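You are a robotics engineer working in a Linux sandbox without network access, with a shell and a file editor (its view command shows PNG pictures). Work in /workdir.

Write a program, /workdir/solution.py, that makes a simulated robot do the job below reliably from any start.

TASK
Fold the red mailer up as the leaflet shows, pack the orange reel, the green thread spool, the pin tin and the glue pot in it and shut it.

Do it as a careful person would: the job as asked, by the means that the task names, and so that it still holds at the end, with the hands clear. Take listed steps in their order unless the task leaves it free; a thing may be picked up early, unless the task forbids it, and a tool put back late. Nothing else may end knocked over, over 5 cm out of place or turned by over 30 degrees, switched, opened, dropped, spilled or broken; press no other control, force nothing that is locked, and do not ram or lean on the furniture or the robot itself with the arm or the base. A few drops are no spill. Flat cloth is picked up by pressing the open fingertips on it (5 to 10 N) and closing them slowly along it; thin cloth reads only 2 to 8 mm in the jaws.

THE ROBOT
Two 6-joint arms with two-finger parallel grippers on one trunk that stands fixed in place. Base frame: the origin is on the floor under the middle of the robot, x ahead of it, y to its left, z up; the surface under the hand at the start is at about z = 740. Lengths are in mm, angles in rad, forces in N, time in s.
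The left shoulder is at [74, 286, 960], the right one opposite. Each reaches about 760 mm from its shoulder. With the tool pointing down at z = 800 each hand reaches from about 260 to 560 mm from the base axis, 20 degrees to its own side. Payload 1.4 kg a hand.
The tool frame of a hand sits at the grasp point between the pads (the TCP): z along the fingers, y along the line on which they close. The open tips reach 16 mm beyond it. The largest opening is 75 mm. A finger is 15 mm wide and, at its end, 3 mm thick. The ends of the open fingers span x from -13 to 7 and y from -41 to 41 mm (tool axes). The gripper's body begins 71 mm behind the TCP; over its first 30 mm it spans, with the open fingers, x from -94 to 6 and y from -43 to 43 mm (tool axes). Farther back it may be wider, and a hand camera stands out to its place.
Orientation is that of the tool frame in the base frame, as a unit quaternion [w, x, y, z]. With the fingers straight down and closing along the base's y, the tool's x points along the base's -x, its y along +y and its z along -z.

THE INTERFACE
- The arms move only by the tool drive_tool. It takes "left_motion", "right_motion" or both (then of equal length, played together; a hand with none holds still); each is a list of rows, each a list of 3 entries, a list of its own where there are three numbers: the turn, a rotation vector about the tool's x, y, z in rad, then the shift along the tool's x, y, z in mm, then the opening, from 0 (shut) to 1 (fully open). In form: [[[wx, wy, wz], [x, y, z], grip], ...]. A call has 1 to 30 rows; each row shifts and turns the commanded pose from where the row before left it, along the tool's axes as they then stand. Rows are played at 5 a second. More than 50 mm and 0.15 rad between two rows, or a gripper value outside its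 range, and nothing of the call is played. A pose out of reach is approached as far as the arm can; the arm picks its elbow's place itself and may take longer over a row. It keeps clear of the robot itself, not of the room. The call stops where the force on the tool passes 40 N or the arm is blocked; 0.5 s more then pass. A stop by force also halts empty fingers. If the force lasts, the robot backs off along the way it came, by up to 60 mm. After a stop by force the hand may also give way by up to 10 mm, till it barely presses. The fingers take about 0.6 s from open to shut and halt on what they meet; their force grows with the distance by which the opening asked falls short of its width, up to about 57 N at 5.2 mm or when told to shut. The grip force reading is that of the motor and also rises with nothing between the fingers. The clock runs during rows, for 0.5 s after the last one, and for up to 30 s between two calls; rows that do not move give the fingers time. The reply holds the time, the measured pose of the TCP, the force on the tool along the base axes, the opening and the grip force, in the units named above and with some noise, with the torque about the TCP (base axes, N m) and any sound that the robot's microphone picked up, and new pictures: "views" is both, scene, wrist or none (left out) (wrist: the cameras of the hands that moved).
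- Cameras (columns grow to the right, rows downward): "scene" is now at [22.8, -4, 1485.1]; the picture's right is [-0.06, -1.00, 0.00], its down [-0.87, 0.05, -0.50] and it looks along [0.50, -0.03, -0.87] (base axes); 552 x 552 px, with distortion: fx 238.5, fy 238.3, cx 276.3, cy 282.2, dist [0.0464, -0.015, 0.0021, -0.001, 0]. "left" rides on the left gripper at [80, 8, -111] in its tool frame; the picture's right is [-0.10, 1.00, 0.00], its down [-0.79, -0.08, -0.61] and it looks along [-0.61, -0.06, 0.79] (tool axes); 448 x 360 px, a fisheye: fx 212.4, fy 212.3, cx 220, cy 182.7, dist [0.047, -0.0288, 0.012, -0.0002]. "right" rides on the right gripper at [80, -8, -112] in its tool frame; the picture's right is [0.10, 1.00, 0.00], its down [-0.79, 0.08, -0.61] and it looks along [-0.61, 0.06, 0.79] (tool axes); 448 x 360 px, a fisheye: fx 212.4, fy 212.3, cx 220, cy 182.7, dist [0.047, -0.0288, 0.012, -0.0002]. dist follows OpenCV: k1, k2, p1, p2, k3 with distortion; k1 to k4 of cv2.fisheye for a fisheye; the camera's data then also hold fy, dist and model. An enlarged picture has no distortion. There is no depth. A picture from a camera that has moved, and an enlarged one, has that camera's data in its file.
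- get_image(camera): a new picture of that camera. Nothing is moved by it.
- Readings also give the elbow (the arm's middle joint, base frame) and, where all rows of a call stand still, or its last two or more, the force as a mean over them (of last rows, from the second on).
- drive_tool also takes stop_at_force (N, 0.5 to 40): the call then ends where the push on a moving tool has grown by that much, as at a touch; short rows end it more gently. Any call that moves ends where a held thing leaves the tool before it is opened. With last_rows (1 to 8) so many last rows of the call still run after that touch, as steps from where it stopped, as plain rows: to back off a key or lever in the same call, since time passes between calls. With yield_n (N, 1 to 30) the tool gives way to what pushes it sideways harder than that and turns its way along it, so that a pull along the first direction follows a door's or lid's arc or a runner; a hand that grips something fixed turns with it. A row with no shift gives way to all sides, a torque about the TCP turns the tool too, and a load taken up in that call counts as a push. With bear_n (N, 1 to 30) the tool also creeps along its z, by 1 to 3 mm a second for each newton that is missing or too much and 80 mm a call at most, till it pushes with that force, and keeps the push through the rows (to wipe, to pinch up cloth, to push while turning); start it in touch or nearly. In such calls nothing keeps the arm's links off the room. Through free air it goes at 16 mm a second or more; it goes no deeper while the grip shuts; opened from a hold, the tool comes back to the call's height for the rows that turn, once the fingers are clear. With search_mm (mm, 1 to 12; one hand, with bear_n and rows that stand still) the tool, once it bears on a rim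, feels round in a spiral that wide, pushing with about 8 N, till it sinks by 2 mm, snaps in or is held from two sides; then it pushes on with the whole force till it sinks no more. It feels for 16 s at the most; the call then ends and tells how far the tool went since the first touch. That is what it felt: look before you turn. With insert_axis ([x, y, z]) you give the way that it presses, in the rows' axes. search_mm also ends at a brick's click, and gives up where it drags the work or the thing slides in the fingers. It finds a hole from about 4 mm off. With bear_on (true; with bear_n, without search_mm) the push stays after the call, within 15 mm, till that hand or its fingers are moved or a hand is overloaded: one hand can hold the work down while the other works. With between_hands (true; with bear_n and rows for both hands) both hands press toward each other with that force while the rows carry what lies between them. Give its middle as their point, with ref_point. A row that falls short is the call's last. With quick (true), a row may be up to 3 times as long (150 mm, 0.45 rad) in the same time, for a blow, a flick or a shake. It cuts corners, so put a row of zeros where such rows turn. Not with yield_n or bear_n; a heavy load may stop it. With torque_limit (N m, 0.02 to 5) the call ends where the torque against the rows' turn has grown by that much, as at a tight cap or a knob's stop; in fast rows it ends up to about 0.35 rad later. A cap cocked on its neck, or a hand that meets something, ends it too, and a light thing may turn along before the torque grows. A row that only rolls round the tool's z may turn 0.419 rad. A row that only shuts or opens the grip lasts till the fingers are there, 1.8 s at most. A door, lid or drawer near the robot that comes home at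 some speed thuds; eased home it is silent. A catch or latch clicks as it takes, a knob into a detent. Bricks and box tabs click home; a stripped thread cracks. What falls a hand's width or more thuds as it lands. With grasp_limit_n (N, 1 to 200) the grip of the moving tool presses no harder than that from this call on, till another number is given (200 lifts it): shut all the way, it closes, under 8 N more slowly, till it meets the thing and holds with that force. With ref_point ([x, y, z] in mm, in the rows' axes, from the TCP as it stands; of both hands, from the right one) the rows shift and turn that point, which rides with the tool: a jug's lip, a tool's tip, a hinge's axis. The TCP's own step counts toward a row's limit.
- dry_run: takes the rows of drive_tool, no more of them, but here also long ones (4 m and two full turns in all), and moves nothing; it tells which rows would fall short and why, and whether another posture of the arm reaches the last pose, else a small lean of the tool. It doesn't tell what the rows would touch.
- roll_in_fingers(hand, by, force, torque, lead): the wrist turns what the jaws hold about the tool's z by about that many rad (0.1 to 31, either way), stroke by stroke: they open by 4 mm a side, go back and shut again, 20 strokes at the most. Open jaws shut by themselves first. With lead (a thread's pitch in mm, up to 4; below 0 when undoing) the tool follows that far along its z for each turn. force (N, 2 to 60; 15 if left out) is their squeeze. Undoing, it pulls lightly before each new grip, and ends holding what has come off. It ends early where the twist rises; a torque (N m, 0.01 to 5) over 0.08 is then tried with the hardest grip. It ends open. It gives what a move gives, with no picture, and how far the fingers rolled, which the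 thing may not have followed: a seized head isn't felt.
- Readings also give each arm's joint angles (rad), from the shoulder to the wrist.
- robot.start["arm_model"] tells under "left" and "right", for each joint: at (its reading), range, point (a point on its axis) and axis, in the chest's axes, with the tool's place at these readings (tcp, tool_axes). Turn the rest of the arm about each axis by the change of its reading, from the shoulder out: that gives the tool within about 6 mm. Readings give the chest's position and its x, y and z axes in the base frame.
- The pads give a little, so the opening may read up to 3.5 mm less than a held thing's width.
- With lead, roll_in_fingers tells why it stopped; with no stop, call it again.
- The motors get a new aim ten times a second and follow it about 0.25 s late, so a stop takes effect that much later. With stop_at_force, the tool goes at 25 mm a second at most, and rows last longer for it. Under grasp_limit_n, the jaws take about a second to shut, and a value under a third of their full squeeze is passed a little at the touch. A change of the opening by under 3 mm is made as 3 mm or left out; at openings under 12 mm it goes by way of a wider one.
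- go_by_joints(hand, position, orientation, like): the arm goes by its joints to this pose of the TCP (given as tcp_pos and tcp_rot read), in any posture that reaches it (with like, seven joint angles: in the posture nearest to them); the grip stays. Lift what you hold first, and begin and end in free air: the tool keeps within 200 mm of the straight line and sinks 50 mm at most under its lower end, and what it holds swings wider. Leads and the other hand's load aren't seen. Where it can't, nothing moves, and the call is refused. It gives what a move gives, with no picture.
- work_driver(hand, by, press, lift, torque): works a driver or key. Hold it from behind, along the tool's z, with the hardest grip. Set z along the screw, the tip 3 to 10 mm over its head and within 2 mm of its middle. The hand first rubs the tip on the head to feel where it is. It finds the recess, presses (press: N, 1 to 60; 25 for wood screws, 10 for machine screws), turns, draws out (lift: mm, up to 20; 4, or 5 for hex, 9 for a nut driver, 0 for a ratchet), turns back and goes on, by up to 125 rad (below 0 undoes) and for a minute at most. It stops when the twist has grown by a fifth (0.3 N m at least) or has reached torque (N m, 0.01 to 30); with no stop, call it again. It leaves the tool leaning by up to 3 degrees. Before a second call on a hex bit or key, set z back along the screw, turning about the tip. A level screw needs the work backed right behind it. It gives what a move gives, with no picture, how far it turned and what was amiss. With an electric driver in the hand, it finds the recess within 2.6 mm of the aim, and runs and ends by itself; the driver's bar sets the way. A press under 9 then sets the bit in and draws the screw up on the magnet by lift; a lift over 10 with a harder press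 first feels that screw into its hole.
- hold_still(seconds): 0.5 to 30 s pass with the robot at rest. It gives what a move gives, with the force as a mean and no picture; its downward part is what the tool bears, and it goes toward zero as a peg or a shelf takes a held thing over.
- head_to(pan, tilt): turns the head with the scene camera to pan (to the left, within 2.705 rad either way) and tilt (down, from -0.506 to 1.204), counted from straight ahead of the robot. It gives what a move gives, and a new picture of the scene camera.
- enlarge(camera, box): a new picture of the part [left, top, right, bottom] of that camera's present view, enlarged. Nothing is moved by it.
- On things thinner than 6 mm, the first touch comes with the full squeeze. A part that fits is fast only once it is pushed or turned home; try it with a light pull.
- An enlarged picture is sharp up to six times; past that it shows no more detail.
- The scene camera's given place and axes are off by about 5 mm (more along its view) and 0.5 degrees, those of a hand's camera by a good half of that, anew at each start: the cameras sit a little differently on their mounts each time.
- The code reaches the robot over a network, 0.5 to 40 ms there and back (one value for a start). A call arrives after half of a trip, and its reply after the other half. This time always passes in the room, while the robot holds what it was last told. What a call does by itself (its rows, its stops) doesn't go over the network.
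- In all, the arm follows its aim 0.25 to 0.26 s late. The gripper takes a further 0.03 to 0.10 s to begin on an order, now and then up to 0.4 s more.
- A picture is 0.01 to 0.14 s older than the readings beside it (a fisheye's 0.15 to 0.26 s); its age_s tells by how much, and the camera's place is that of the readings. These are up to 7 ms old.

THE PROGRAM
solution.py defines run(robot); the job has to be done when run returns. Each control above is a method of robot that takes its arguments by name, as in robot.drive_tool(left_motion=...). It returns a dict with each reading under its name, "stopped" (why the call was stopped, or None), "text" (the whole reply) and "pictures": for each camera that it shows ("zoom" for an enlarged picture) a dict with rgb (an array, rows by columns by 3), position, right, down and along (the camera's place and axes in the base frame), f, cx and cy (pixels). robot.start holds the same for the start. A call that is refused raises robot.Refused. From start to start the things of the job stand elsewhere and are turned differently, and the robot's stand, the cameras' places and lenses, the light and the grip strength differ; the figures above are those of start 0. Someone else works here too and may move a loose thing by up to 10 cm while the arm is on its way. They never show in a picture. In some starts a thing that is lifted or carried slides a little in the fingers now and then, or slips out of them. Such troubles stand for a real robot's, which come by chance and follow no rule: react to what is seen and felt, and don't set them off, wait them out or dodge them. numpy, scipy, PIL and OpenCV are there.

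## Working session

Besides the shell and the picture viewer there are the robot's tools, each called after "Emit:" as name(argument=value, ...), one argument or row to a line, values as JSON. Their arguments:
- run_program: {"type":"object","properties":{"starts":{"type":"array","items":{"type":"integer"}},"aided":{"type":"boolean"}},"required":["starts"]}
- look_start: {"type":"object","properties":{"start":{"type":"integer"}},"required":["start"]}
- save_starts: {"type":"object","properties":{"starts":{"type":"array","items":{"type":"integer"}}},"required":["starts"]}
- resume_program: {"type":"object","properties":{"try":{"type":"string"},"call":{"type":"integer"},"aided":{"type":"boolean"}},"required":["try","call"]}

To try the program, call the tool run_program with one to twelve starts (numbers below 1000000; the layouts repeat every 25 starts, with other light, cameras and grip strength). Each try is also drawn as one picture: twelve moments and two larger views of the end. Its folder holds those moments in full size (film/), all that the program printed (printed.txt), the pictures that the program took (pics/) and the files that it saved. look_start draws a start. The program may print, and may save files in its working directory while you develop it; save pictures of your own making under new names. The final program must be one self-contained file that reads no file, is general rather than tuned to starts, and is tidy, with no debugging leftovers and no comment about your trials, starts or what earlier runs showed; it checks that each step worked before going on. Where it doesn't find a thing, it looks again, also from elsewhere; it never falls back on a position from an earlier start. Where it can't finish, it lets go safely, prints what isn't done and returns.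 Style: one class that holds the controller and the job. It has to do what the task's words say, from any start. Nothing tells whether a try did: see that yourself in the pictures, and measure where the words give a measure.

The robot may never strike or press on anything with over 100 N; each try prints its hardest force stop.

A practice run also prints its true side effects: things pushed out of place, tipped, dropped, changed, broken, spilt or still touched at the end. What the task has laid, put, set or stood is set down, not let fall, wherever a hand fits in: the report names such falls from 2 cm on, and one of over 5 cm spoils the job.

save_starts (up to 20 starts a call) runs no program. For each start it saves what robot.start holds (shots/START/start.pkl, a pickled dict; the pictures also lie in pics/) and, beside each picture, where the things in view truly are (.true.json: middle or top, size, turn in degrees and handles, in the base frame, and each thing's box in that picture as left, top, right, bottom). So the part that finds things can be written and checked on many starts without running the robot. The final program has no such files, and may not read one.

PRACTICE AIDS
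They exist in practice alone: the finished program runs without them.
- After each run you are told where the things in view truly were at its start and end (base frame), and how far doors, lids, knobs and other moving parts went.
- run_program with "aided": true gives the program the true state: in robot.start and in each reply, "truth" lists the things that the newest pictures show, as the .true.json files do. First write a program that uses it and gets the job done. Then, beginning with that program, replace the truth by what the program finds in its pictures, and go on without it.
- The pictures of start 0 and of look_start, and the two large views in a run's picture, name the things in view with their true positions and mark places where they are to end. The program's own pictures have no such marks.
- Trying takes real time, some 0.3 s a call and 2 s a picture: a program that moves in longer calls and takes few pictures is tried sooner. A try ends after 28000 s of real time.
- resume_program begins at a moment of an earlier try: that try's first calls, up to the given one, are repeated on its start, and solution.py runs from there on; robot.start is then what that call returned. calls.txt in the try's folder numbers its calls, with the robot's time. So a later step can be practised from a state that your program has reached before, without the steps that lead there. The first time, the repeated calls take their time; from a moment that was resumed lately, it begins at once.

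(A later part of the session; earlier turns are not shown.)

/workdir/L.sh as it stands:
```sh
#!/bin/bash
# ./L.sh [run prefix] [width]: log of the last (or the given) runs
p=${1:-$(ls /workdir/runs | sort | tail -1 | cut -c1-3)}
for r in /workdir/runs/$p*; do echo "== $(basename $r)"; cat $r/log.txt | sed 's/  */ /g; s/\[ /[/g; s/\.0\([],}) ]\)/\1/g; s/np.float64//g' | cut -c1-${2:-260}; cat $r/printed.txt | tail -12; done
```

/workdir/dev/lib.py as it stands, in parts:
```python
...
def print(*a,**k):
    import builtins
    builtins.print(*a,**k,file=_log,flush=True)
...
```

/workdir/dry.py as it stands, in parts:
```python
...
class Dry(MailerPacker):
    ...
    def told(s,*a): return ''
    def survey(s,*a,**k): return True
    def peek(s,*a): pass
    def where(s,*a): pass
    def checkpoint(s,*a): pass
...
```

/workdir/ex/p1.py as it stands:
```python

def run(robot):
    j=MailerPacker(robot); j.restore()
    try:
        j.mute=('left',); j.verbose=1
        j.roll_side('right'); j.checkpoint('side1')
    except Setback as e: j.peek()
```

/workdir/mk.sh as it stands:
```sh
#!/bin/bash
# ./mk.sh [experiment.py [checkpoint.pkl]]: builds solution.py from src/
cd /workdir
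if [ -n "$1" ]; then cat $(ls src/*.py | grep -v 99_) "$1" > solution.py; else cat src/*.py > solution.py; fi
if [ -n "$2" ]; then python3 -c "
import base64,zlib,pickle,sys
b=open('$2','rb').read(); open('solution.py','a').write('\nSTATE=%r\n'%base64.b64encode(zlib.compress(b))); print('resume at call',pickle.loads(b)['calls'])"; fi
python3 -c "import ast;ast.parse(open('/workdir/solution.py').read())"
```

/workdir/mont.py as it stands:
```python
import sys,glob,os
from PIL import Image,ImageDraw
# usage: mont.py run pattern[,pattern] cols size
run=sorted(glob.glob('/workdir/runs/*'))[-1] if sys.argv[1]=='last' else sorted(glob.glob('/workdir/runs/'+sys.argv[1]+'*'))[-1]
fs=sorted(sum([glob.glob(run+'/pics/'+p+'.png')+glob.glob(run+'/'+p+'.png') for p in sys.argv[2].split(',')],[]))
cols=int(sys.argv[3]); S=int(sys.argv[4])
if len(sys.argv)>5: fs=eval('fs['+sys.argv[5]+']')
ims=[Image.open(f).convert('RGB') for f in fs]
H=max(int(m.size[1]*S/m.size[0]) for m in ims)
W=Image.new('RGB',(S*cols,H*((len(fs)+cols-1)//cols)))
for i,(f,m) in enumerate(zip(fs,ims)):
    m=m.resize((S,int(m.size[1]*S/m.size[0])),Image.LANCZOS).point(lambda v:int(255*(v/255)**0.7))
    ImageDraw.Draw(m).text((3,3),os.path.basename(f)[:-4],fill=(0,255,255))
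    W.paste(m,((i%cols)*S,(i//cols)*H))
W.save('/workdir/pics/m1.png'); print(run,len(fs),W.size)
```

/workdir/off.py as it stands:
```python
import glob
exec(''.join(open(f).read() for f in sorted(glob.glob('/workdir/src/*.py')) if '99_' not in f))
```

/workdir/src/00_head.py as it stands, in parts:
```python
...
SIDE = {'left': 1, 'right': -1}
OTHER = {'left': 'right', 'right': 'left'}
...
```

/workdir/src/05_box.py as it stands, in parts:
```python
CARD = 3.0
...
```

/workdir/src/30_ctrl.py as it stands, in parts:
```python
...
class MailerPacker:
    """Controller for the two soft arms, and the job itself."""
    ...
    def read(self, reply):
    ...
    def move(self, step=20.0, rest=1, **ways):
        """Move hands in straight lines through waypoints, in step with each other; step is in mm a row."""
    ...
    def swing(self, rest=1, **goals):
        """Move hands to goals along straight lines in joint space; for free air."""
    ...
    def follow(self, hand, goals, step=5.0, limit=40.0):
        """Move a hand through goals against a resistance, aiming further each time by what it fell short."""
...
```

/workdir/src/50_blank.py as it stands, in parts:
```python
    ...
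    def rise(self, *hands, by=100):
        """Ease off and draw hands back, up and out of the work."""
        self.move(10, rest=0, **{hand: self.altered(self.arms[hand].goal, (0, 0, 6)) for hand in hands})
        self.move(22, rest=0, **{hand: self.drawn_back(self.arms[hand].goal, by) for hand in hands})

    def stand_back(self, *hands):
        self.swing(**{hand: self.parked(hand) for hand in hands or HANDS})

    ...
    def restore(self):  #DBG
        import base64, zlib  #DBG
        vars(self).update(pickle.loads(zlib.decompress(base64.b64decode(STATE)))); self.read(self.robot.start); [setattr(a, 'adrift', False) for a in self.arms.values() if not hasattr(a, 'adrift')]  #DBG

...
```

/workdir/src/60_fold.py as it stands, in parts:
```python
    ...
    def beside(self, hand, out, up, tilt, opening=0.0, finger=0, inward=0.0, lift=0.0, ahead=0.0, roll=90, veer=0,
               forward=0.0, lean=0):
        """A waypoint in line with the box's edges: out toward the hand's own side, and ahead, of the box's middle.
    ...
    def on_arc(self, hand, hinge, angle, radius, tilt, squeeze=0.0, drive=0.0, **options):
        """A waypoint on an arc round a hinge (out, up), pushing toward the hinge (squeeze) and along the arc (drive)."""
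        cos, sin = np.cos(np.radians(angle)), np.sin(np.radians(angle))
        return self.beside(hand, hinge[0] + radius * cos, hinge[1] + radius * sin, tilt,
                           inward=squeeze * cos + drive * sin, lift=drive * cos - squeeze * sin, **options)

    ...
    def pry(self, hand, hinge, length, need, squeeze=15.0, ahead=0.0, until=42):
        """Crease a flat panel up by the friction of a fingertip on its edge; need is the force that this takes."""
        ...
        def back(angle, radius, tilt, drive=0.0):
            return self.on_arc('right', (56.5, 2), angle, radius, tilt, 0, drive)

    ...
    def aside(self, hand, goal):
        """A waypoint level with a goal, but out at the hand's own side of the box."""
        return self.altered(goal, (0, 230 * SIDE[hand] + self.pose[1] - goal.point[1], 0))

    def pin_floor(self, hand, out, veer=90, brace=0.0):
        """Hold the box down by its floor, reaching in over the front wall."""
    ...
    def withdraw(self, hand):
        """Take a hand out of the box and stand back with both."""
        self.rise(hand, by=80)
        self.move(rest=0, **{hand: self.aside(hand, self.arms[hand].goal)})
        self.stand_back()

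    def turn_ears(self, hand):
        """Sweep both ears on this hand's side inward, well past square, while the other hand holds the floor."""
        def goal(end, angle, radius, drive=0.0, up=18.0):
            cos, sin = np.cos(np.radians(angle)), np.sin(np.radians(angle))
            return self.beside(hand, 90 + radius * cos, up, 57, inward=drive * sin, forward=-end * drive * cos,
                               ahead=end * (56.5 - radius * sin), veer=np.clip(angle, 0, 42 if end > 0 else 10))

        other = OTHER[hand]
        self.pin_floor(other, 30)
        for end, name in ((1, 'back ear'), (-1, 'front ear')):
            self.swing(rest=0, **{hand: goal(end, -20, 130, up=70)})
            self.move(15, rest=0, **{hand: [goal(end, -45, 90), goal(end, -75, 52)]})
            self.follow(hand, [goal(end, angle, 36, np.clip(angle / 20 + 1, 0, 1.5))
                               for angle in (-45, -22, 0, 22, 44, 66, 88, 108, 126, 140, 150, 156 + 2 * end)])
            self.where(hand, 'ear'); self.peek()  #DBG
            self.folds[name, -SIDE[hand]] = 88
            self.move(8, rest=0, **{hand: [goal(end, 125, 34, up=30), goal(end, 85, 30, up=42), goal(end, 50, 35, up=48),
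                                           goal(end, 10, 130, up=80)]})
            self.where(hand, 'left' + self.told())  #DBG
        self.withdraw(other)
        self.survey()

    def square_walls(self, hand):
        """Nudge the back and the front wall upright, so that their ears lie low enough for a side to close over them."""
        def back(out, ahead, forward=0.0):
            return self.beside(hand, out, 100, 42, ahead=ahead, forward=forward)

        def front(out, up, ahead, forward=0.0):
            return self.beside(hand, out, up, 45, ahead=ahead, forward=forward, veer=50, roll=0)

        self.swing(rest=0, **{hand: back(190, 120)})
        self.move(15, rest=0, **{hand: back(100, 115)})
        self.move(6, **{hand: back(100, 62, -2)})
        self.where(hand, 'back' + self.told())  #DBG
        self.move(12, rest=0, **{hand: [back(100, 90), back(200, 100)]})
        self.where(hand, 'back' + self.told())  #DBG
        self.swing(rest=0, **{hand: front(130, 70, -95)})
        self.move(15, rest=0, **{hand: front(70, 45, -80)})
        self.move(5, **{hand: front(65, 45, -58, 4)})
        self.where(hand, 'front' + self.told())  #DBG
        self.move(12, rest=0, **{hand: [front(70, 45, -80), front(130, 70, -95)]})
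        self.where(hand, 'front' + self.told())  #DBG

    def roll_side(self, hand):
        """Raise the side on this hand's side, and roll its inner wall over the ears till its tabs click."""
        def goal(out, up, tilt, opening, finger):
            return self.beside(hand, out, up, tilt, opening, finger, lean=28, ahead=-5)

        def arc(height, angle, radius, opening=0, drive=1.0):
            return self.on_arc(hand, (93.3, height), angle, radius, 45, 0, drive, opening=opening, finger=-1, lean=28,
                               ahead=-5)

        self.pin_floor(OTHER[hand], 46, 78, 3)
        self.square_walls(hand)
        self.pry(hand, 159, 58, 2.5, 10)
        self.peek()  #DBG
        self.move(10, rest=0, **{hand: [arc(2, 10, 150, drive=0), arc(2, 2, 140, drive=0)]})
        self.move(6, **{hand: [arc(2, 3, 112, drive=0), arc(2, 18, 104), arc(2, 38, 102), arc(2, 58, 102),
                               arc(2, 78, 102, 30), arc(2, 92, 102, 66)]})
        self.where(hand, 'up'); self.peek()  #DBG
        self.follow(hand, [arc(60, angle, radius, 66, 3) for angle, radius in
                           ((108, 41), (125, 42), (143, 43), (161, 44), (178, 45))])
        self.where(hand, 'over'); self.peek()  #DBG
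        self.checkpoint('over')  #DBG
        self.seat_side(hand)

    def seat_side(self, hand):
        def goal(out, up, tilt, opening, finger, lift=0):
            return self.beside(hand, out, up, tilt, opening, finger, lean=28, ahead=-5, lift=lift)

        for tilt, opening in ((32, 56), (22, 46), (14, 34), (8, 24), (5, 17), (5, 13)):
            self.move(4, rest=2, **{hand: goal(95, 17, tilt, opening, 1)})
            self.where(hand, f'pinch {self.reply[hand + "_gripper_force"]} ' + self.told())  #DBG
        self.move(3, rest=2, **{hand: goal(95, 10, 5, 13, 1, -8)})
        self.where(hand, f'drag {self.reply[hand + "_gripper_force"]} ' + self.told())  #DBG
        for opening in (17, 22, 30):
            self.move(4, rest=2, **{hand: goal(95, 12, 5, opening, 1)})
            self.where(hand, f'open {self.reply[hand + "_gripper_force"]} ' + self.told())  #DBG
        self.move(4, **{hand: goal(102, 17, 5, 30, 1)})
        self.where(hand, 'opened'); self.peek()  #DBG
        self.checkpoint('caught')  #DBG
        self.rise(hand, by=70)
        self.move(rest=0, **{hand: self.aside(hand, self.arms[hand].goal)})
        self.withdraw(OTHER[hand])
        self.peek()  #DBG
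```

View /workdir/pics/m1.png

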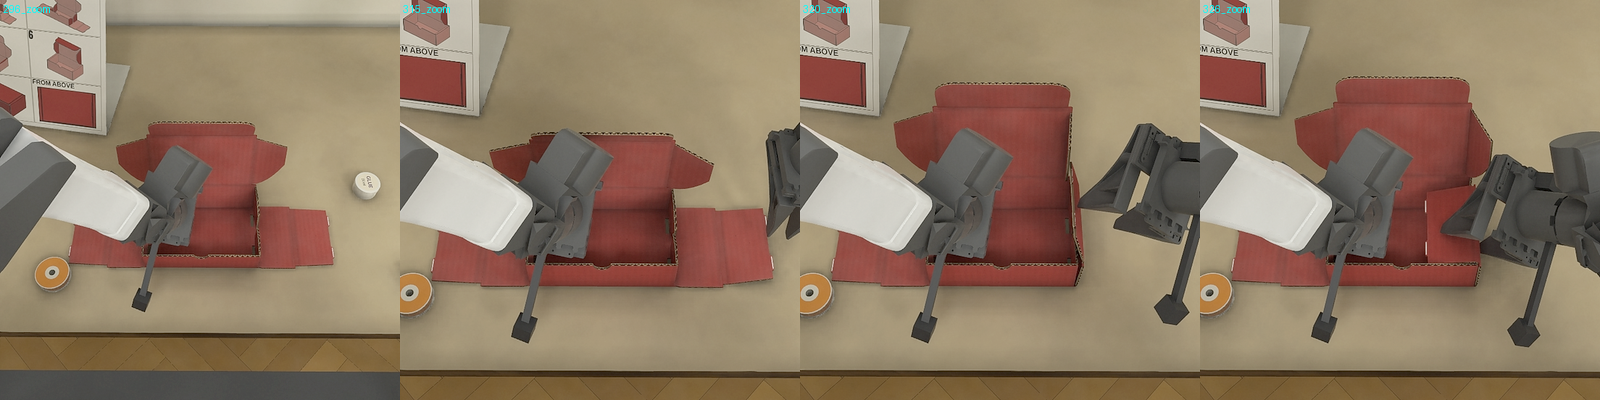

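```bash
cd /workdir; python3 - <<'E'
s=open('src/60_fold.py').read()
s=s.replace("""        self.move(6, **{hand: back(100, 62, -2)})
""","""        self.follow(hand, [back(100, ahead, -0.5) for ahead in (80, 72, 68, 66, 65)])
""")
s=s.replace("""        self.swing(rest=0, **{hand: back(190, 120)})""","""        self.swing(rest=0, **{hand: back(190, 110)})""")
s=s.replace("[back(100, 90), back(200, 100)]","[back(100, 90), back(200, 90), back(200, 0)]")
s=s.replace("lean=28","lean=LEAN").replace("ahead=-5","ahead=AH")
s=s.replace("ahead=AH8","ahead=-58")
open('src/60_fold.py','w').write(s)
E
grep -n "AH\|LEAN" src/60_fold.py | cut -c1-150; cat > t.py <<'E'
exec(open('dry.py').read())
for LEAN,AH in ((28,-5),(33,-5),(28,-15),(35,-10)):
    print('====',LEAN,AH)
    j=Dry([410,0,-90],front=91,back=89,flap=21,ear=88); j.limit=14
    j.skip=('floor','table',*[(n,s) for n in ('inner','outer','top','front ear','back ear') for s in (1,-1)])
    j.square_walls=lambda h:0; j.pry=lambda *a:0
    j.arms['left'].goal=j.beside('left', 46, CARD, 35, lift=-22, roll=0, veer=78, ahead=10); j.arms['right'].goal=j.beside('right',200,30,45)
    j.pin_floor=lambda *a:0; j.withdraw=lambda *a:0
    j.roll_side('right')
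E
python3 t.py | awk '/====/{print;n=0;next} {n++; if(n<2||n%3==0)print}'
```

```text
197:            return self.beside(hand, out, up, tilt, opening, finger, lean=LEAN, ahead=AH)
200:            return self.on_arc(hand, (93.3, height), angle, radius, 45, 0, drive, opening=opening, finger=-1, lean=LEAN,
201:                               ahead=AH)
219:            return self.beside(hand, out, up, tilt, opening, finger, lean=LEAN, ahead=AH, lift=lift)
==== 28 -5
seat_side 1034 move  {r.wrist/flap: 7}
seat_side 1034 move  {r.wrist/flap: 0, arms: 16}
seat_side 1039 move  {r.wrist/flap: 0, arms: 13}
seat_side 1041 move  {r.wrist/flap: 0, arms: 11}
==== 33 -5
seat_side 1034 move  {r.finger/front: 13, arms: 16}
seat_side 1034 move  {r.finger/front: 12, arms: 11}
seat_side 1039 move  {r.finger/front: 10, arms: 4}
seat_side 1044 move  {arms: 12}
==== 28 -15
seat_side 1034 move  {r.finger/front: 11}
seat_side 1034 move  {r.finger/front: 8, r.wrist/flap: 9, arms: 10}
seat_side 1039 move  {r.finger/front: 5, r.wrist/flap: 8, arms: 10}
seat_side 1041 move  {r.finger/front: 7, r.wrist/flap: 8, arms: 6}
==== 35 -10
seat_side 1034 move  {r.finger/front: 13}
seat_side 1034 move  {r.finger/front: 7, arms: 15}
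seat_side 1036 move  {r.finger/front: 2, arms: 10}
seat_side 1039 move  {r.finger/front: 4, arms: 6}
seat_side 1044 move  {r.finger/front: 12, arms: 18}
```

```bash
cd /workdir; sed -i 's/lean=LEAN/lean=31/; s/ahead=AH/ahead=-5/' src/60_fold.py; ./mk.sh ex/p1.py runs/045_start24/ck_ears.pkl
```

```text
resume at call 246
```

Emit:
resume_program(
  try="045_start24",
  call=246,
  aided=true,
)

```text
start 24: the program ran to its end; ended at 600 s after 62 calls; force stops 0; side effects: none; picture: runs/047_start24/film.png
truly, at the start (base frame, mm): red mailer middle [441.0, -41.0, 741.0], turned -75.0 degrees; orange reel middle [335.0, 239.0, 748.0], turned -17.0 degrees; red mailer inside top [445.0, -40.0, 743.0], turned -75.0 degrees; green thread spool middle [521.0, 208.0, 753.0], turned -32.0 degrees; pin tin middle [342.0, -353.0, 748.0], turned -68.0 degrees; glue pot middle [505.0, -315.0, 753.0], turned -179.0 degrees; red mailer left inner wall middle [391.0, 140.0, 741.0], turned to 0.0 degrees (shut 90.0, open 0.0); leaflet middle [750.0, 379.0, 873.0], turned -99.0 degrees; red mailer right front ear middle [390.0, -174.0, 741.0], turned to -0.0 degrees (shut 90.0, open 0.0); red mailer left wall top middle [400.0, 109.0, 741.0], turned to 0.0 degrees (shut 90.0, open 0.0); red mailer right inner wall middle [491.0, -223.0, 741.0], turned to 0.0 degrees (shut 90.0, open 0.0)
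truly, at the end (base frame, mm): red mailer middle [409.0, 2.0, 741.0], turned -90.0 degrees; orange reel middle [335.0, 239.0, 748.0], turned -17.0 degrees; red mailer inside top [413.0, 2.0, 743.0], turned -90.0 degrees; green thread spool middle [519.0, 210.0, 753.0], turned -49.0 degrees; pin tin middle [342.0, -353.0, 748.0], turned -68.0 degrees; glue pot middle [503.0, -289.0, 753.0], turned -179.0 degrees; red mailer left inner wall middle [409.0, 190.0, 742.0], turned to -0.1 degrees (shut 90.0, open 0.0); red mailer left wall top middle [409.0, 158.0, 742.0], turned to 0.1 degrees (shut 90.0, open 0.0); red mailer right wall top middle [409.0, -127.0, 791.0], turned to 56.9 degrees (shut 90.0, open 0.0)
truly, parts that move: red mailer left inner wall turns from 90 (shut) to 0 (open) degrees: 0 at the start, -0.1 to 0 on the way, -0.1 at the end; red mailer right front ear turns from 90 (shut) to 0 (open) degrees: -0 at the start, -0 to 90 on the way, 89.2 at the end; red mailer left wall top turns from 90 (shut) to 0 (open) degrees: 0 at the start, 0 to 0.1 on the way, 0.1 at the end; red mailer right inner wall turns from 90 (shut) to 0 (open) degrees: 0 at the start, 0 to 84.4 on the way, 45.6 at the end; red mailer right wall top turns from 90 (shut) to 0 (open) degrees: -0 at the start, -0.7 to 98.8 on the way, 56.9 at the end; red mailer left front ear turns from 90 (shut) to 0 (open) degrees: 89.2 at the start, 89 to 89.2 on the way, 89 at the end; red mailer left outer wall turns from 90 (shut) to 0 (open) degrees: 0 at the start, 0 to 0.1 on the way, 0.1 at the end; red mailer left lid wing turns from 90 (shut) to 0 (open) degrees: 0.1 at the start, 0.1 to 0.1 on the way, 0.1 at the end
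```

```bash
cd /workdir; ./L.sh "" 180
```

```text
== 047_start24
#251 hold l [-47. 1.2 2.6] e [-1. -8.8 -0.4] F [-1.7 -0.8 26. ] w 0.0
#252 survey [408.8 1.7 -90. ] {} 172 0.86 | true [408, 2] -90 t0 frw=83 bw=81 rfre=90
#255 follow [-1.9 -3.1 -2.1] lead [0. 0. 0.] | true [408, 2] -90 t0 frw=83 bw=85 rbe=86
#256 follow [-1.1 -0.1 -0.4] lead [1. 1.6 1. ] | true [408, 2] -90 t0 frw=83 bw=87 rbe=86
#257 follow [-0.3 -0.7 -1.4] lead [1.5 1.6 1.2] | true [408, 2] -90 t0 frw=83 bw=89 rbe=86
#258 follow [-0.2 1. -1.1] lead [1.6 2. 2. ] | true [408, 2] -90 t0 frw=83 bw=89 rbe=86
#259 follow [0.2 -0.3 -0.5] lead [1.7 1.5 2.5] | true [409, 2] -90 t0 frw=83 bw=90 rbe=86
#259 back| true [409, 2] -90 t0 frw=83 bw=90 rbe=86 r [100.2 64.7 99.5] e [-1.5 -1.8 -3. ] F [-0.8 11.4 -1.5] w 0.0
#260 back| true [409, 2] -90 t0 frw=83 bw=90 r [195.2 -1.9 98.9] e [-4.8 -1.9 -1.1] F [0.8 7.5 -1.5] w 0.0
#263 front| true [409, 2] -90 t0 rfre=90 frw=92 bw=90 rbe=86 r [61.8 -57.7 47.9] e [-3.2 0.3 2.9] F [4.1 -11.7 3.7] w 0.0
#264 front| true [409, 2] -90 t0 frw=91 bw=90 rfre=90 r [127.4 -90.9 71. ] e [-2.6 4.1 1. ] F [-3.4 3.4 -3.7] w 0.0
#270 pry 14 55.1| true [409, 2] -90 t0 riw=8 rwt=7 frw=91 bw=90 rbe=86 r [212.4 0.1 15.7] e [-1.4 0.1 2. ] F [12.2 0.2 -2.7] w 25.0
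#271 pry 32 54.9| true [409, 2] -90 t0 riw=15 rwt=15 frw=91 bw=90 rbe=86 r [205.7 0.9 30.8] e [-3. 0.9 3.1] F [9.3 0.3 -0.8] w 24.6
#272 pry 49 55.5| true [409, 2] -90 t0 riw=33 rwt=14 frw=91 bw=90 rbe=86 rfre=90 r [195.6 0.2 43.8] e [-3.3 0.2 2.4] F [8.7 -0.8 1. ] w 24.5
#274 | true [409, 2] -90 t0 riw=13 frw=91 bw=90
#277 up r [85.9 -4.1 106.3] e [-3.9 0.9 2.4] F [2.2 0.3 2.9] w 66.1
#278 | true [409, 2] -90 t0 riw=23 rwt=7 row=86 rfre=90 frw=91 bw=89
#279 follow [-6.6 -0.1 3. ] lead [0. 0. 0.] | true [409, 2] -90 t0 rwt=9 riw=26 row=90 rfre=90 frw=91 rbe=90 bw=89
#280 follow [-1.8 -0.1 2.2] lead [3.3 0.1 -1.5] | true [409, 2] -90 t0 rwt=14 riw=33 row=90 rfre=90 rbe=90 frw=91 bw=89
#281 follow [0.1 0.6 -0.4] lead [4.2 0.1 -2.6] | true [409, 2] -90 t0 rwt=28 riw=38 row=90 rfre=90 rbe=90 frw=91 bw=89
#282 follow [1.5 0.8 -3.2] lead [4.2 -0.1 -2.4] | true [409, 2] -90 t0 rwt=48 row=90 riw=39 rfre=90 rbe=90 frw=91 bw=89
#283 follow [4.4 -0. -5.8] lead [3.4 -0.5 -0.8] | true [409, 2] -90 t0 row=90 rfre=90 rwt=68 riw=39 rbe=90 frw=91 bw=89
#283 over r [52.7 -5. 55.7] e [1. 0.5 -5. ] F [2.2 -2.5 5.5] w 66.2
#284 | true [409, 2] -90 t0 row=90 rfre=90 rwt=68 riw=39 rbe=90 frw=91 bw=89
#284 == checkpoint over
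#285 pinch 0.5 | true [409, 2] -90 t0 row=90 rfre=90 riw=37 rwt=83 rbe=90 frw=91 bw=89 r [96.2 -3.3 14. ] e [1.2 1.7 -3. ] F [2. -1.4 0. ] w 56.3
#286 pinch 1 | true [409, 2] -90 t0 row=90 riw=36 rfre=90 rwt=98 rbe=90 frw=91 bw=89 r [95.4 -3. 15.5] e [0.4 2. -1.5] F [1.5 0.2 -4.8] w 45.0
#287 pinch 1.6 | true [409, 2] -90 t0 riw=49 row=90 rfre=90 rwt=99 rbe=90 frw=91 bw=89 r [94.9 -2.2 18.3] e [-0.1 2.8 1.3] F [4.5 -6.3 3.5] w 34.2
#288 !! stopped in row 6 (right hand): the held thing left the tool; the commanded pose is now the measured one
#290 pinch 8 | true [409, 2] -90 t0 riw=63 row=89 rfre=90 rwt=97 rbe=89 frw=91 bw=89 r [94.6 -2.3 19.6] e [-0.4 2.7 2.6] F [2.3 0.1 6.7] w 23.4
#291 pinch 50.6 | true [409, 2] -90 t0 riw=66 row=89 rfre=90 rwt=96 rbe=89 frw=91 bw=89 r [94.1 -2.2 20.3] e [-0.9 2.8 3.3] F [7.5 -5.5 4.4] w 22.1
#292 pinch 44.7 | true [409, 2] -90 t0 riw=72 row=89 rfre=90 rwt=92 rbe=89 frw=91 bw=89 r [94.7 -4.5 18.8] e [-0.3 0.5 1.8] F [-2.2 4. -1.9] w 21.0
#293 drag 51.3 | true [409, 2] -90 t0 riw=75 row=89 rfre=90 rwt=89 rbe=89 frw=91 bw=89 r [96. -3.7 18.9] e [1. 1.3 8.9] F [2.8 -3.5 20. ] w 20.2 dq [-4 -85 -39 -41 7 30]
#294 open 16 | true [410, 2] -90 t0 riw=84 row=89 rfre=90 rwt=83 rbe=89 frw=91 bw=89 r [95. -2.8 20.2] e [-0. 2.2 8.2] F [3.5 -2.5 -1.1] w 18.4
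#295 open 1.6 | true [410, 2] -90 t0 riw=79 row=89 rfre=90 rwt=86 rbe=89 frw=91 bw=89 r [95.5 0.1 22.7] e [0.5 5.1 10.7] F [3.6 -2. -0.1] w 20 dq [-7 1 16 -7 1 -11]
#296 open 0.2 | true [410, 2] -90 t0 riw=71 row=89 rfre=90 rwt=89 rbe=89 frw=91 bw=89 r [97.8 -1.5 14.7] e [2.8 3.5 2.7] F [3.4 -3.9 3.2] w 30.1
#297 opened r [98.7 -6.6 15.2] e [-3.3 -1.6 -1.8] F [-5.3 4.5 -4.5] w 30.1
#298 | true [410, 2] -90 t0 rfre=89 riw=73 row=89 rwt=86 rbe=89 frw=91 bw=89
#298 == checkpoint caught
#308 | true [409, 2] -90 t0 rwt=57
#308 == checkpoint side1
```

```bash
cd /workdir; python3 - <<'E'
s=open('src/60_fold.py').read()
i=s.index("    def seat_side(self, hand):")
s=s[:i]+'''    def seat_side(self, hand):
        def goal(out, up, tilt, opening, lift=0):
            return self.beside(hand, out, up, tilt, opening, 1, lean=31, ahead=-5, lift=lift)

        other = OTHER[hand]
        for way in ((95, 17, 32, 56), (95, 14, 22, 46), (96, 12, 12, 37)):
            self.move(4, rest=2, **{hand: goal(*way)})
            self.where(hand, f'pinch {self.reply[hand + "_gripper_force"]} ' + self.told())  #DBG
        self.rise(other, by=80)
        self.move(rest=0, **{other: self.aside(other, self.arms[other].goal)})
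        self.stand_back(other)
        self.where(hand, f'alone {self.reply[hand + "_gripper_force"]} ' + self.told())  #DBG
        for opening in (36, 29, 23, 18, 14, 10):
            self.move(4, rest=3, **{hand: goal(101, 10, -7, opening)})
            self.where(hand, f'pinch {self.reply[hand + "_gripper_force"]} ' + self.told())  #DBG
        for opening in (17, 22, 30):
            self.move(4, rest=2, **{hand: goal(101, 10, -7, opening)})
            self.where(hand, f'open {self.reply[hand + "_gripper_force"]} ' + self.told())  #DBG
        self.move(4, **{hand: goal(105, 17, 0, 30)})
        self.where(hand, 'opened'); self.peek()  #DBG
        self.checkpoint('caught')  #DBG
        self.rise(hand, by=70)
        self.move(rest=0, **{hand: self.aside(hand, self.arms[hand].goal)})
        self.stand_back()
        self.peek()  #DBG
'''
open('src/60_fold.py','w').write(s)
E
cat > ex/p1.py <<'E'

def run(robot):
    j=MailerPacker(robot); j.restore()
    try:
        j.mute=('left',); j.verbose=1
        j.seat_side('right'); j.checkpoint('side1')
    except Setback as e: j.peek()
E
./mk.sh ex/p1.py runs/047_start24/ck_over.pkl; cat > t.py <<'E'
exec(open('dry.py').read())
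j=Dry([410,0,-90],front=91,back=89,flap=21,ear=88); j.limit=14
j.skip=('floor','table',*[(n,s) for n in ('inner','outer','top','front ear','back ear') for s in (1,-1)])
j.arms['left'].goal=j.beside('left', 46, CARD, 35, lift=-22, roll=0, veer=78, ahead=10); j.arms['right'].goal=j.beside('right',95,17,45,66,1,lean=31)
j.seat_side('right')
E
python3 t.py
```

```text
resume at call 284
seat_side 1035 move  {r.wrist/flap: 13}
seat_side 1037 move  {l.finger/front: 11, l.body/front: 12, l.body/lid: 12, l.body/wing-: 12, l.wrist/flap: 8, arms: 23}
seat_side 1037 move  {arms: 24}
seat_side 1042 move  {r.finger/front: 7, r.wrist/flap: 8, r.body/front: 14}
seat_side 1042 move  {r.finger/front: 8, r.body/front: 14, r.wrist/flap: 9}
seat_side 1042 move  {r.finger/front: 8, r.wrist/flap: 9}
seat_side 1042 move  {r.finger/front: 8, r.wrist/flap: 9}
seat_side 1042 move  {r.finger/front: 8, r.wrist/flap: 8}
seat_side 1042 move  {r.finger/front: 9, r.wrist/flap: 8}
seat_side 1045 move  {r.finger/front: 8, r.wrist/flap: 9}
seat_side 1045 move  {r.finger/front: 8, r.wrist/flap: 9}
seat_side 1045 move  {r.finger/front: 8, r.body/front: 14, r.wrist/flap: 10}
seat_side 1047 move  {r.finger/front: 9, r.wrist/flap: 7}
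seat_side 1050 move  {r.wrist/flap: 9}
```

Emit:
resume_program(
  try="047_start24",
  call=284,
  aided=true,
)

```text
start 24: the program ran to its end; ended at 605 s after 27 calls; force stops 0; side effects: none; picture: runs/048_start24/film.png
truly, at the start (base frame, mm): red mailer middle [441.0, -41.0, 741.0], turned -75.0 degrees; orange reel middle [335.0, 239.0, 748.0], turned -17.0 degrees; red mailer inside top [445.0, -40.0, 743.0], turned -75.0 degrees; green thread spool middle [521.0, 208.0, 753.0], turned -32.0 degrees; pin tin middle [342.0, -353.0, 748.0], turned -68.0 degrees; glue pot middle [505.0, -315.0, 753.0], turned -179.0 degrees; red mailer left inner wall middle [391.0, 140.0, 741.0], turned to 0.0 degrees (shut 90.0, open 0.0); leaflet middle [750.0, 379.0, 873.0], turned -99.0 degrees; red mailer right front ear middle [390.0, -174.0, 741.0], turned to -0.0 degrees (shut 90.0, open 0.0); red mailer left wall top middle [400.0, 109.0, 741.0], turned to 0.0 degrees (shut 90.0, open 0.0); red mailer right inner wall middle [491.0, -223.0, 741.0], turned to 0.0 degrees (shut 90.0, open 0.0)
truly, at the end (base frame, mm): red mailer middle [407.0, 3.0, 741.0], turned -87.0 degrees; orange reel middle [326.0, 247.0, 748.0], turned -13.0 degrees; red mailer inside top [411.0, 3.0, 743.0], turned -87.0 degrees; green thread spool middle [519.0, 210.0, 753.0], turned -49.0 degrees; pin tin middle [342.0, -353.0, 748.0], turned -68.0 degrees; glue pot middle [503.0, -289.0, 753.0], turned -179.0 degrees; red mailer left inner wall middle [399.0, 190.0, 742.0], turned to -0.1 degrees (shut 90.0, open 0.0); red mailer left wall top middle [400.0, 158.0, 742.0], turned to 0.1 degrees (shut 90.0, open 0.0)
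truly, parts that move: red mailer left inner wall turns from 90 (shut) to 0 (open) degrees: 0 at the start, -0.1 to 0 on the way, -0.1 at the end; red mailer right front ear turns from 90 (shut) to 0 (open) degrees: -0 at the start, -0 to 90 on the way, 89.5 at the end; red mailer left wall top turns from 90 (shut) to 0 (open) degrees: 0 at the start, 0 to 0.1 on the way, 0.1 at the end; red mailer right inner wall turns from 90 (shut) to 0 (open) degrees: 0 at the start, 0 to 102.9 on the way, 96.9 at the end; red mailer right wall top turns from 90 (shut) to 0 (open) degrees: -0 at the start, -0.7 to 98.7 on the way, 82.4 at the end; red mailer left front ear turns from 90 (shut) to 0 (open) degrees: 89.2 at the start, 88.6 to 89.2 on the way, 88.6 at the end; red mailer left outer wall turns from 90 (shut) to 0 (open) degrees: 0 at the start, 0 to 0.1 on the way, 0.1 at the end; red mailer left lid wing turns from 90 (shut) to 0 (open) degrees: 0.1 at the start, 0.1 to 0.1 on the way, 0.1 at the end
```

```bash
cd /workdir; ./L.sh "" 180
```

```text
== 048_start24
#285 pinch 1.1 | true [409, 2] -90 t0 riw=34 row=87 rfre=89 rwt=88 rbe=89 frw=91 bw=89 r [96. -1.5 14.5] e [1. 3.5 -2.5] F [1.1 -0.9 -3.9] w 56.2
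#286 pinch 1.2 | true [409, 2] -90 t0 row=90 riw=38 rfre=90 rwt=98 rbe=90 frw=91 bw=89 r [95.2 -0.8 16.1] e [0.2 4.2 2.1] F [3.7 -5. 3.5] w 44.2
#287 pinch 0.9 | true [409, 2] -90 t0 riw=49 row=90 rfre=90 rwt=99 rbe=90 frw=91 bw=89 r [94.8 -1. 15.4] e [-1.2 4. 3.4] F [5. -5.5 4.1] w 36.0
#291 alone 1.3 | true [409, 3] -90 t0 riw=50 row=90 rfre=90 rwt=99 rbe=90 frw=91 bw=89 r [93.6 -0.5 15.3] e [-2.4 4.5 3.3] F [3.9 -4.7 3.9] w 36.0
#292 pinch 1.5 | true [411, 5] -89 t0 riw=58 row=90 rfre=90 rwt=99 rbe=90 frw=91 bw=89 r [95.3 2.2 13.3] e [-5.7 7.2 3.3] F [5.2 -4.4 3. ] w 36 dq [-6 -22 6 -36 -18 20]
#293 pinch 0.9 | true [411, 11] -89 t0 riw=86 row=89 rfre=90 rwt=79 rbe=89 frw=91 bw=89 r [90.8 1.9 12.3] e [-10.2 6.9 2.3] F [-4.7 4.1 -1.6] w 28.8 dq [11 36 -31 2 16 28]
#294 pinch 1.7 | true [409, 12] -89 t0 riw=93 row=89 rfre=90 rwt=77 rbe=89 frw=91 bw=89 r [90.1 0.2 11.2] e [-10.9 5.2 1.2] F [-4.9 3.1 -2.8] w 23 dq [13 35 -24 -5 11 29]
#295 pinch 1.9 | true [408, 13] -88 t0 row=90 riw=103 rfre=90 rwt=71 rbe=90 frw=91 bw=89 r [88. 0.2 11.4] e [-13. 5.2 1.4] F [-6.2 4.4 0.7] w 18.2 dq [15 36 -27 -5 6 29]
#296 !! heard: click, click
#296 pinch 0 | true [407, 12] -88 t0 row=90 riw=99 rfre=90 rwt=80 rbe=90 frw=91 bw=89 r [89.1 -0.6 10.1] e [-11.9 4.4 0.1] F [-4.8 4.3 -3.8] w 14.1 dq [15 39 -27 -3 7 25]
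#297 !! stopped in row 4 (right hand): the held thing left the tool; the commanded pose is now the measured one
#299 pinch 55 | true [408, 8] -88 t2 row=90 riw=99 rfre=90 rwt=81 rbe=90 frw=91 bw=89 r [88.7 1.1 16.8] e [-12.3 6.1 6.8] F [-3.7 2.4 -0.8] w 9 dq [6 13 -13 -52 -46 17]
#300 open 0.2 | true [408, 3] -87 t0 row=90 riw=97 rfre=90 rwt=82 rbe=90 frw=91 bw=89 r [100.4 -0.6 11.5] e [-0.6 4.4 1.5] F [4.1 -4.1 2.8] w 17.0
#301 open 0.1 | true [408, 3] -87 t0 row=90 riw=97 rfre=90 rwt=82 rbe=90 frw=91 bw=89 r [102.4 -2.4 10.8] e [1.4 2.6 0.8] F [5. -3.5 2.3] w 21.9
#302 open 0.1 | true [408, 3] -87 t0 riw=97 row=90 rfre=90 rwt=82 rbe=90 frw=91 bw=89 r [100.5 -2.8 11.1] e [-0.5 2.2 1.1] F [5. -4.3 2.1] w 29.9
#303 opened r [106.4 -7.1 15.1] e [1.4 -2.1 -1.9] F [-4.4 4.3 -2.8] w 29.9
#304 | true [407, 3] -87 t0 rfre=90 row=90 riw=97 rwt=82 rbe=90 frw=91 bw=89
#304 == checkpoint caught
#311 | true [407, 3] -87 t0 
#311 == checkpoint side1
```

```bash
cd /workdir; python3 - <<'E'
s=open('src/60_fold.py').read()
i=s.index("    def roll_side(self, hand):")
s=s[:i]+'''    def roll_side(self, hand):
        """Raise the side on this hand's side, and roll its inner wall over the ears till its tabs click."""
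        def arc(height, angle, radius, opening=0, drive=1.0):
            return self.on_arc(hand, (93.3, height), angle, radius, 45, 0, drive, opening=opening, finger=-1, lean=31,
                               ahead=-5)

        def astride(out, up, tilt, opening):
            return self.beside(hand, out, up, tilt, opening, 1, lean=31, ahead=-5)

        other, side = OTHER[hand], -SIDE[hand]
        self.pin_floor(other, 36, 82, 3)
        if self.folds['outer', -side] < 85:
            self.square_walls(hand)
        self.pry(hand, 159, 58, 2.5, 10)
        self.peek()  #DBG
        self.move(10, rest=0, **{hand: [arc(2, 10, 150, drive=0), arc(2, 2, 140, drive=0)]})
        self.move(6, **{hand: [arc(2, 3, 112, drive=0), arc(2, 18, 104), arc(2, 38, 102), arc(2, 58, 102),
                               arc(2, 78, 102, 30), arc(2, 92, 102, 66)]})
        self.where(hand, 'up'); self.peek()  #DBG
        self.follow(hand, [arc(60, angle, radius, 66, 3) for angle, radius in
                           ((108, 41), (125, 42), (143, 43), (161, 44), (178, 45))])
        self.where(hand, 'over' + self.told())  #DBG
        self.move(4, **{hand: [astride(95, 17, 32, 56), astride(95, 14, 22, 46), astride(96, 12, 15, 39)]})
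        self.where(hand, 'astride'); self.peek()  #DBG
        self.withdraw(other)
        self.heard = ''
        for opening in (36, 29, 23, 18, 14, 11, 8):
            self.move(4, rest=3, **{hand: astride(101, 10, -7, opening)})
            self.where(hand, f'pinch {self.reply[hand + "_gripper_force"]} ' + self.told())  #DBG
            if self.heard.count('click') >= 2:
                break
        self.move(4, **{hand: [astride(101, 10, -7, 30), astride(105, 17, 0, 30)]})
        self.withdraw(hand)
        self.folds.update({(name, side): 90 for name in ('outer', 'top', 'inner', 'front ear', 'back ear')})
        self.survey()
'''
s=s.replace('''        """Take a hand out of the box and stand back with both."""
        self.rise(hand, by=80)
        self.move(rest=0, **{hand: self.aside(hand, self.arms[hand].goal)})
        self.stand_back()
''','''        """Take a hand out of the box and stand back with it."""
        self.rise(hand, by=80)
        self.move(rest=0, **{hand: self.aside(hand, self.arms[hand].goal)})
        self.stand_back(hand)
''')
s=s.replace('''        self.withdraw(other)
        self.survey()

    def square''','''        self.stand_back(hand)
        self.withdraw(other)
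        self.survey()

    def square''')
open('src/60_fold.py','w').write(s)
E
cat > t.py <<'E'
exec(open('dry.py').read())
j=Dry([410,0,-90],front=91,back=89,flap=21,ear=88); j.limit=12
j.folds.update({(n,1):90 for n in ('inner','outer','top')})
j.skip=('floor','table',*[(n,-1) for n in ('inner','outer','top','front ear','back ear')])
j.roll_side('left')
E
python3 t.py
```

```text
pin_floor 951 move  {r.finger/top+: 11, r.finger/inner+: 11, r.wrist/flap: 10}
pin_floor 952 move  {r.finger/top+: 8, r.finger/inner+: 7, r.wrist/flap: 9, r.finger/front ear+: 12, r.body/front: 11, r.body/outer+: 12, r.body/top+: 9, r.body/inner+: 10}
pin_floor 953 move  {r.finger/front ear+: 12, r.finger/top+: 8, r.finger/inner+: 7, r.body/front: 11, r.body/outer+: 12, r.body/top+: 9, r.body/inner+: 10, r.wrist/flap: 10}
roll_side 1029 move  {arms: 21}
withdraw 959 move  {r.finger/top+: 9, r.finger/inner+: 7, r.body/top+: 10, r.body/inner+: 11, r.wrist/flap: 9, arms: 20}
withdraw 959 move  {arms: 19}
roll_side 1034 move  {l.wrist/flap: 8, l.finger/front: 7}
roll_side 1034 move  {l.finger/front: 8, l.wrist/flap: 10}
roll_side 1034 move  {l.finger/front: 8, l.wrist/flap: 9}
roll_side 1034 move  {l.finger/front: 8, l.wrist/flap: 9}
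roll_side 1034 move  {l.finger/front: 8, l.wrist/flap: 9}
roll_side 1034 move  {l.finger/front: 9, l.wrist/flap: 9}
roll_side 1034 move  {l.finger/front: 9, l.wrist/flap: 9}
roll_side 1038 move  {l.finger/front: 8, l.wrist/flap: 7}
withdraw 959 move  {l.wrist/flap: 9}
```

```bash
cd /workdir; cat > ex/p1.py <<'E'

def run(robot):
    j=MailerPacker(robot); j.restore()
    try:
        j.folds.update({(name, 1): 90 for name in ('outer', 'top', 'inner', 'front ear', 'back ear')}); j.survey()
        j.mute=('right',)
        j.roll_side('left'); j.checkpoint('sides'); j.mute=(); j.peek()
    except Setback as e: j.peek()
E
./mk.sh ex/p1.py runs/048_start24/ck_side1.pkl
```

```text
resume at call 311
```

Emit:
resume_program(
  try="048_start24",
  call=311,
  aided=true,
)

```text
start 24: the program ran to its end; ended at 705 s after 57 calls; force stops 0; side effects: none; picture: runs/049_start24/film.png
truly, at the start (base frame, mm): red mailer middle [441.0, -41.0, 741.0], turned -75.0 degrees; orange reel middle [335.0, 239.0, 748.0], turned -17.0 degrees; red mailer inside top [445.0, -40.0, 743.0], turned -75.0 degrees; green thread spool middle [521.0, 208.0, 753.0], turned -32.0 degrees; pin tin middle [342.0, -353.0, 748.0], turned -68.0 degrees; glue pot middle [505.0, -315.0, 753.0], turned -179.0 degrees; red mailer left inner wall middle [391.0, 140.0, 741.0], turned to 0.0 degrees (shut 90.0, open 0.0); leaflet middle [750.0, 379.0, 873.0], turned -99.0 degrees; red mailer right front ear middle [390.0, -174.0, 741.0], turned to -0.0 degrees (shut 90.0, open 0.0); red mailer left wall top middle [400.0, 109.0, 741.0], turned to 0.0 degrees (shut 90.0, open 0.0); red mailer right inner wall middle [491.0, -223.0, 741.0], turned to 0.0 degrees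 (shut 90.0, open 0.0)
truly, at the end (base frame, mm): red mailer middle [343.0, 151.0, 751.0], turned -94.0 degrees; orange reel middle [326.0, 247.0, 748.0], turned -13.0 degrees; red mailer inside top [347.0, 150.0, 753.0], turned -94.0 degrees; green thread spool middle [519.0, 210.0, 753.0], turned -49.0 degrees; pin tin middle [342.0, -353.0, 748.0], turned -68.0 degrees; glue pot middle [503.0, -289.0, 753.0], turned -179.0 degrees; red mailer left wall top middle [353.0, 276.0, 812.0], turned to 30.0 degrees (shut 90.0, open 0.0); red mailer left inner wall middle [352.0, 248.0, 821.0], turned to 81.1 degrees (shut 90.0, open 0.0); red mailer left outer wall middle [351.0, 260.0, 784.0], turned to 51.8 degrees (shut 90.0, open 0.0); red mailer left lid wing middle [412.0, 240.0, 872.0], turned to -0.0 degrees (shut 90.0, open 0.0); red mailer left front ear middle [319.0, 241.0, 788.0], turned to 88.8 degrees (shut 90.0, open 0.0); red mailer left back ear middle [382.0, 237.0, 786.0], turned to 87.2 degrees (shut 90.0, open 0.0); red mailer front wall middle [288.0, 152.0, 782.0], turned to 90.6 degrees (shut 90.0, open 0.0); red mailer tuck flap middle [397.0, 132.0, 940.0], turned to 28.5 degrees (shut 90.0, open 0.0); red mailer lid middle [405.0, 137.0, 862.0], turned to -0.6 degrees (shut 90.0, open 0.0); red mailer back wall middle [400.0, 145.0, 779.0], turned to 89.2 degrees (shut 90.0, open 0.0)
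truly, parts that move: red mailer left inner wall turns from 90 (shut) to 0 (open) degrees: 0 at the start, -0.1 to 137.1 on the way, 81.1 at the end; red mailer right front ear turns from 90 (shut) to 0 (open) degrees: -0 at the start, -0 to 90 on the way, 89.5 at the end; red mailer left wall top turns from 90 (shut) to 0 (open) degrees: 0 at the start, 0 to 58.6 on the way, 30 at the end; red mailer right inner wall turns from 90 (shut) to 0 (open) degrees: 0 at the start, 0 to 102.9 on the way, 96.8 at the end; red mailer right outer wall turns from 90 (shut) to 0 (open) degrees: 90.4 at the start, 86.7 to 90.4 on the way, 89.6 at the end; red mailer right wall top turns from 90 (shut) to 0 (open) degrees: 67.8 at the start, 67.8 to 98.7 on the way, 82.4 at the end; red mailer left front ear turns from 90 (shut) to 0 (open) degrees: 89.1 at the start, 88.6 to 90.2 on the way, 88.8 at the end; red mailer left back ear turns from 90 (shut) to 0 (open) degrees: 87.1 at the start, 86.6 to 90.2 on the way, 87.2 at the end
```

```bash
cd /workdir; ./L.sh "" 180; python3 mont.py last '*_zoom' 4 400 '-4:'
```

```text
== 049_start24
#312 survey [407.5 2.2 -87.6] {} 222 0.86 | true [407, 3] -87 t0 
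#317 hold r [39.2 2.8 0.9] e [3.2 -7.2 -2.1] F [0.3 -1.8 26.8] w 0.0
#318 survey [407.7 2.4 -87.6] {} 188 0.87 | true [408, 3] -87 t0 bw=89 frw=91 lefre=89 lebe=87
#324 pry 16 55.7| true [408, 3] -87 t0 leiw=8 lewt=8 bw=89 frw=91 l [-212.6 0.9 17.3] e [1.2 0.9 3.6] F [-11. 1.3 -2.1] w 25.3
#325 pry 33 56.0| true [408, 3] -87 t0 leiw=18 lewt=15 bw=89 frw=91 lebe=87 l [-206.2 1. 32.2] e [1.8 1. 3.1] F [-10.6 -2.2 0. ] w 25.3
#326 pry 50 53.8| true [408, 3] -87 t0 leiw=36 lewt=16 bw=89 frw=91 lebe=87 l [-193.3 1.1 43.5] e [4.8 1.1 1.4] F [-6.2 -1. -0.4] w 24.8
#328 | true [408, 3] -87 t0 leiw=15 bw=89 frw=90 lewt=2
#331 up l [-87.2 -3.4 108.6] e [2.5 1.6 4.7] F [-3.6 -4.9 3.3] w 66.6
#332 | true [408, 3] -87 t0 leiw=25 lewt=10 leow=82 bw=89 frw=90 lefre=89
#333 follow [6.5 1. 6.8] lead [0. 0. 0.] | true [408, 3] -87 t0 lewt=10 leiw=25 leow=89 lefre=90 bw=89 frw=90
#334 follow [2.5 0.7 4.6] lead [-3.3 -0.5 -3.4] | true [408, 3] -87 t0 lewt=13 leiw=31 leow=90 lefre=90 bw=89 frw=90
#335 follow [1. 1.8 1.9] lead [-4.5 -0.8 -5.7] | true [408, 3] -87 t0 lewt=19 leiw=46 leow=90 lefre=90 lebe=90 bw=89
#336 follow [-2. 1.2 -3.1] lead [-5. -1.7 -6.7] | true [408, 3] -87 t0 lewt=20 leiw=69 leow=90 lefre=90 lebe=90 bw=89
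#337 follow [-7.1 0.8 -7.8] lead [-4. -2.3 -5.1] | true [408, 3] -87 t0 leow=90 lefre=90 lewt=20 leiw=94 lebe=90 bw=89
#337 over| true [408, 3] -87 t0 leow=90 lefre=90 lewt=20 leiw=94 lebe=90 bw=89 l [-55.4 -4.2 53.8] e [-3.1 3.1 -2.7] F [-2.7 -2. 6.4] w 66.6
#338 astride l [-94.8 -3.7 13.9] e [1.2 1.3 1.9] F [-4.5 -4.9 3.7] w 37.4
#339 | true [408, 3] -87 t0 leow=89 leiw=131 lefre=90 lewt=16 lebe=89 bw=89
#344 pinch 2 | true [409, 2] -89 t0 leow=90 lefre=90 leiw=136 lewt=13 lebe=90 frw=90 bw=89 l [-97.1 -0.6 11.5] e [3.9 4.4 1.5] F [-4.9 -3.1 3.9] w 35.7
#345 !! stopped in row 4 (left hand): the held thing left the tool; the commanded pose is now the measured one
#347 pinch 10.5 | true [410, -1] -89 t1 leow=90 leiw=136 lefre=90 lebe=90 lewt=21 frw=90 bw=89 l [-90.7 1.4 13.9] e [10.3 6.4 3.9] F [2.3 1.8 3.7] w 27.5 dq [5 -27 -23 -43 -33 18]
#348 !! stopped in row 3 (left hand): the held thing left the tool; the commanded pose is now the measured one
#350 pinch 7.1 | true [409, 0] -89 t2 leow=90 leiw=130 lefre=90 lewt=35 lebe=90 frw=90 bw=89 l [-92.8 0.1 13.6] e [8.2 5.1 3.6] F [4.8 4.1 -3. ] w 21.8 dq [4 20 -12 -49 -31 23]
#351 !! stopped in row 2 (left hand): the held thing left the tool; the commanded pose is now the measured one
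#353 pinch 4.5 | true [409, 0] -89 t2 leow=90 leiw=126 lefre=90 lewt=46 lebe=90 frw=90 bw=89 l [-93.6 -0.3 13.8] e [7.4 4.7 3.8] F [0.9 -0.1 3.7] w 17.3 dq [6 -31 -12 -46 -26 21]
#354 !! stopped in row 3 (left hand): the held thing left the tool; the commanded pose is now the measured one
#356 pinch 2.9 | true [409, 3] -89 t2 leow=90 leiw=123 lefre=90 lewt=53 lebe=90 frw=90 bw=89 l [-96. -0.3 14.3] e [5. 4.7 4.3] F [1.1 0.6 2.4] w 14.1
#357 !! stopped in row 3 (left hand): the held thing left the tool; the commanded pose is now the measured one
#359 pinch 46.9 | true [410, 0] -89 t2 leow=90 leiw=122 lefre=90 lewt=57 lebe=90 frw=91 bw=89 l [-92. 1.5 15.4] e [9. 6.5 5.4] F [-0.3 -1.6 6.7] w 9.1 dq [4 -32 -17 -45 -29 21]
#360 pinch 13.4 | true [409, 1] -89 t2 leow=90 leiw=121 lefre=90 lewt=59 lebe=90 frw=91 bw=89 l [-94.4 -1. 14.5] e [6.6 4. 4.5] F [6.2 3.5 -2.2] w 9.4
#367 survey [389.3 118. -17.8] {} 22 0.25 | true [343, 151] -94 t5 lewt=30 leiw=81 leow=52 lefre=89 lebe=87 frw=91 tfl=28 bw=89
#367 == checkpoint sides
#368 | true [343, 151] -94 t5 lewt=30 leiw=81 leow=52 lefre=89 lebe=87 frw=91 tfl=28 bw=89
/workdir/runs/049_start24 4 (1600, 400)
```

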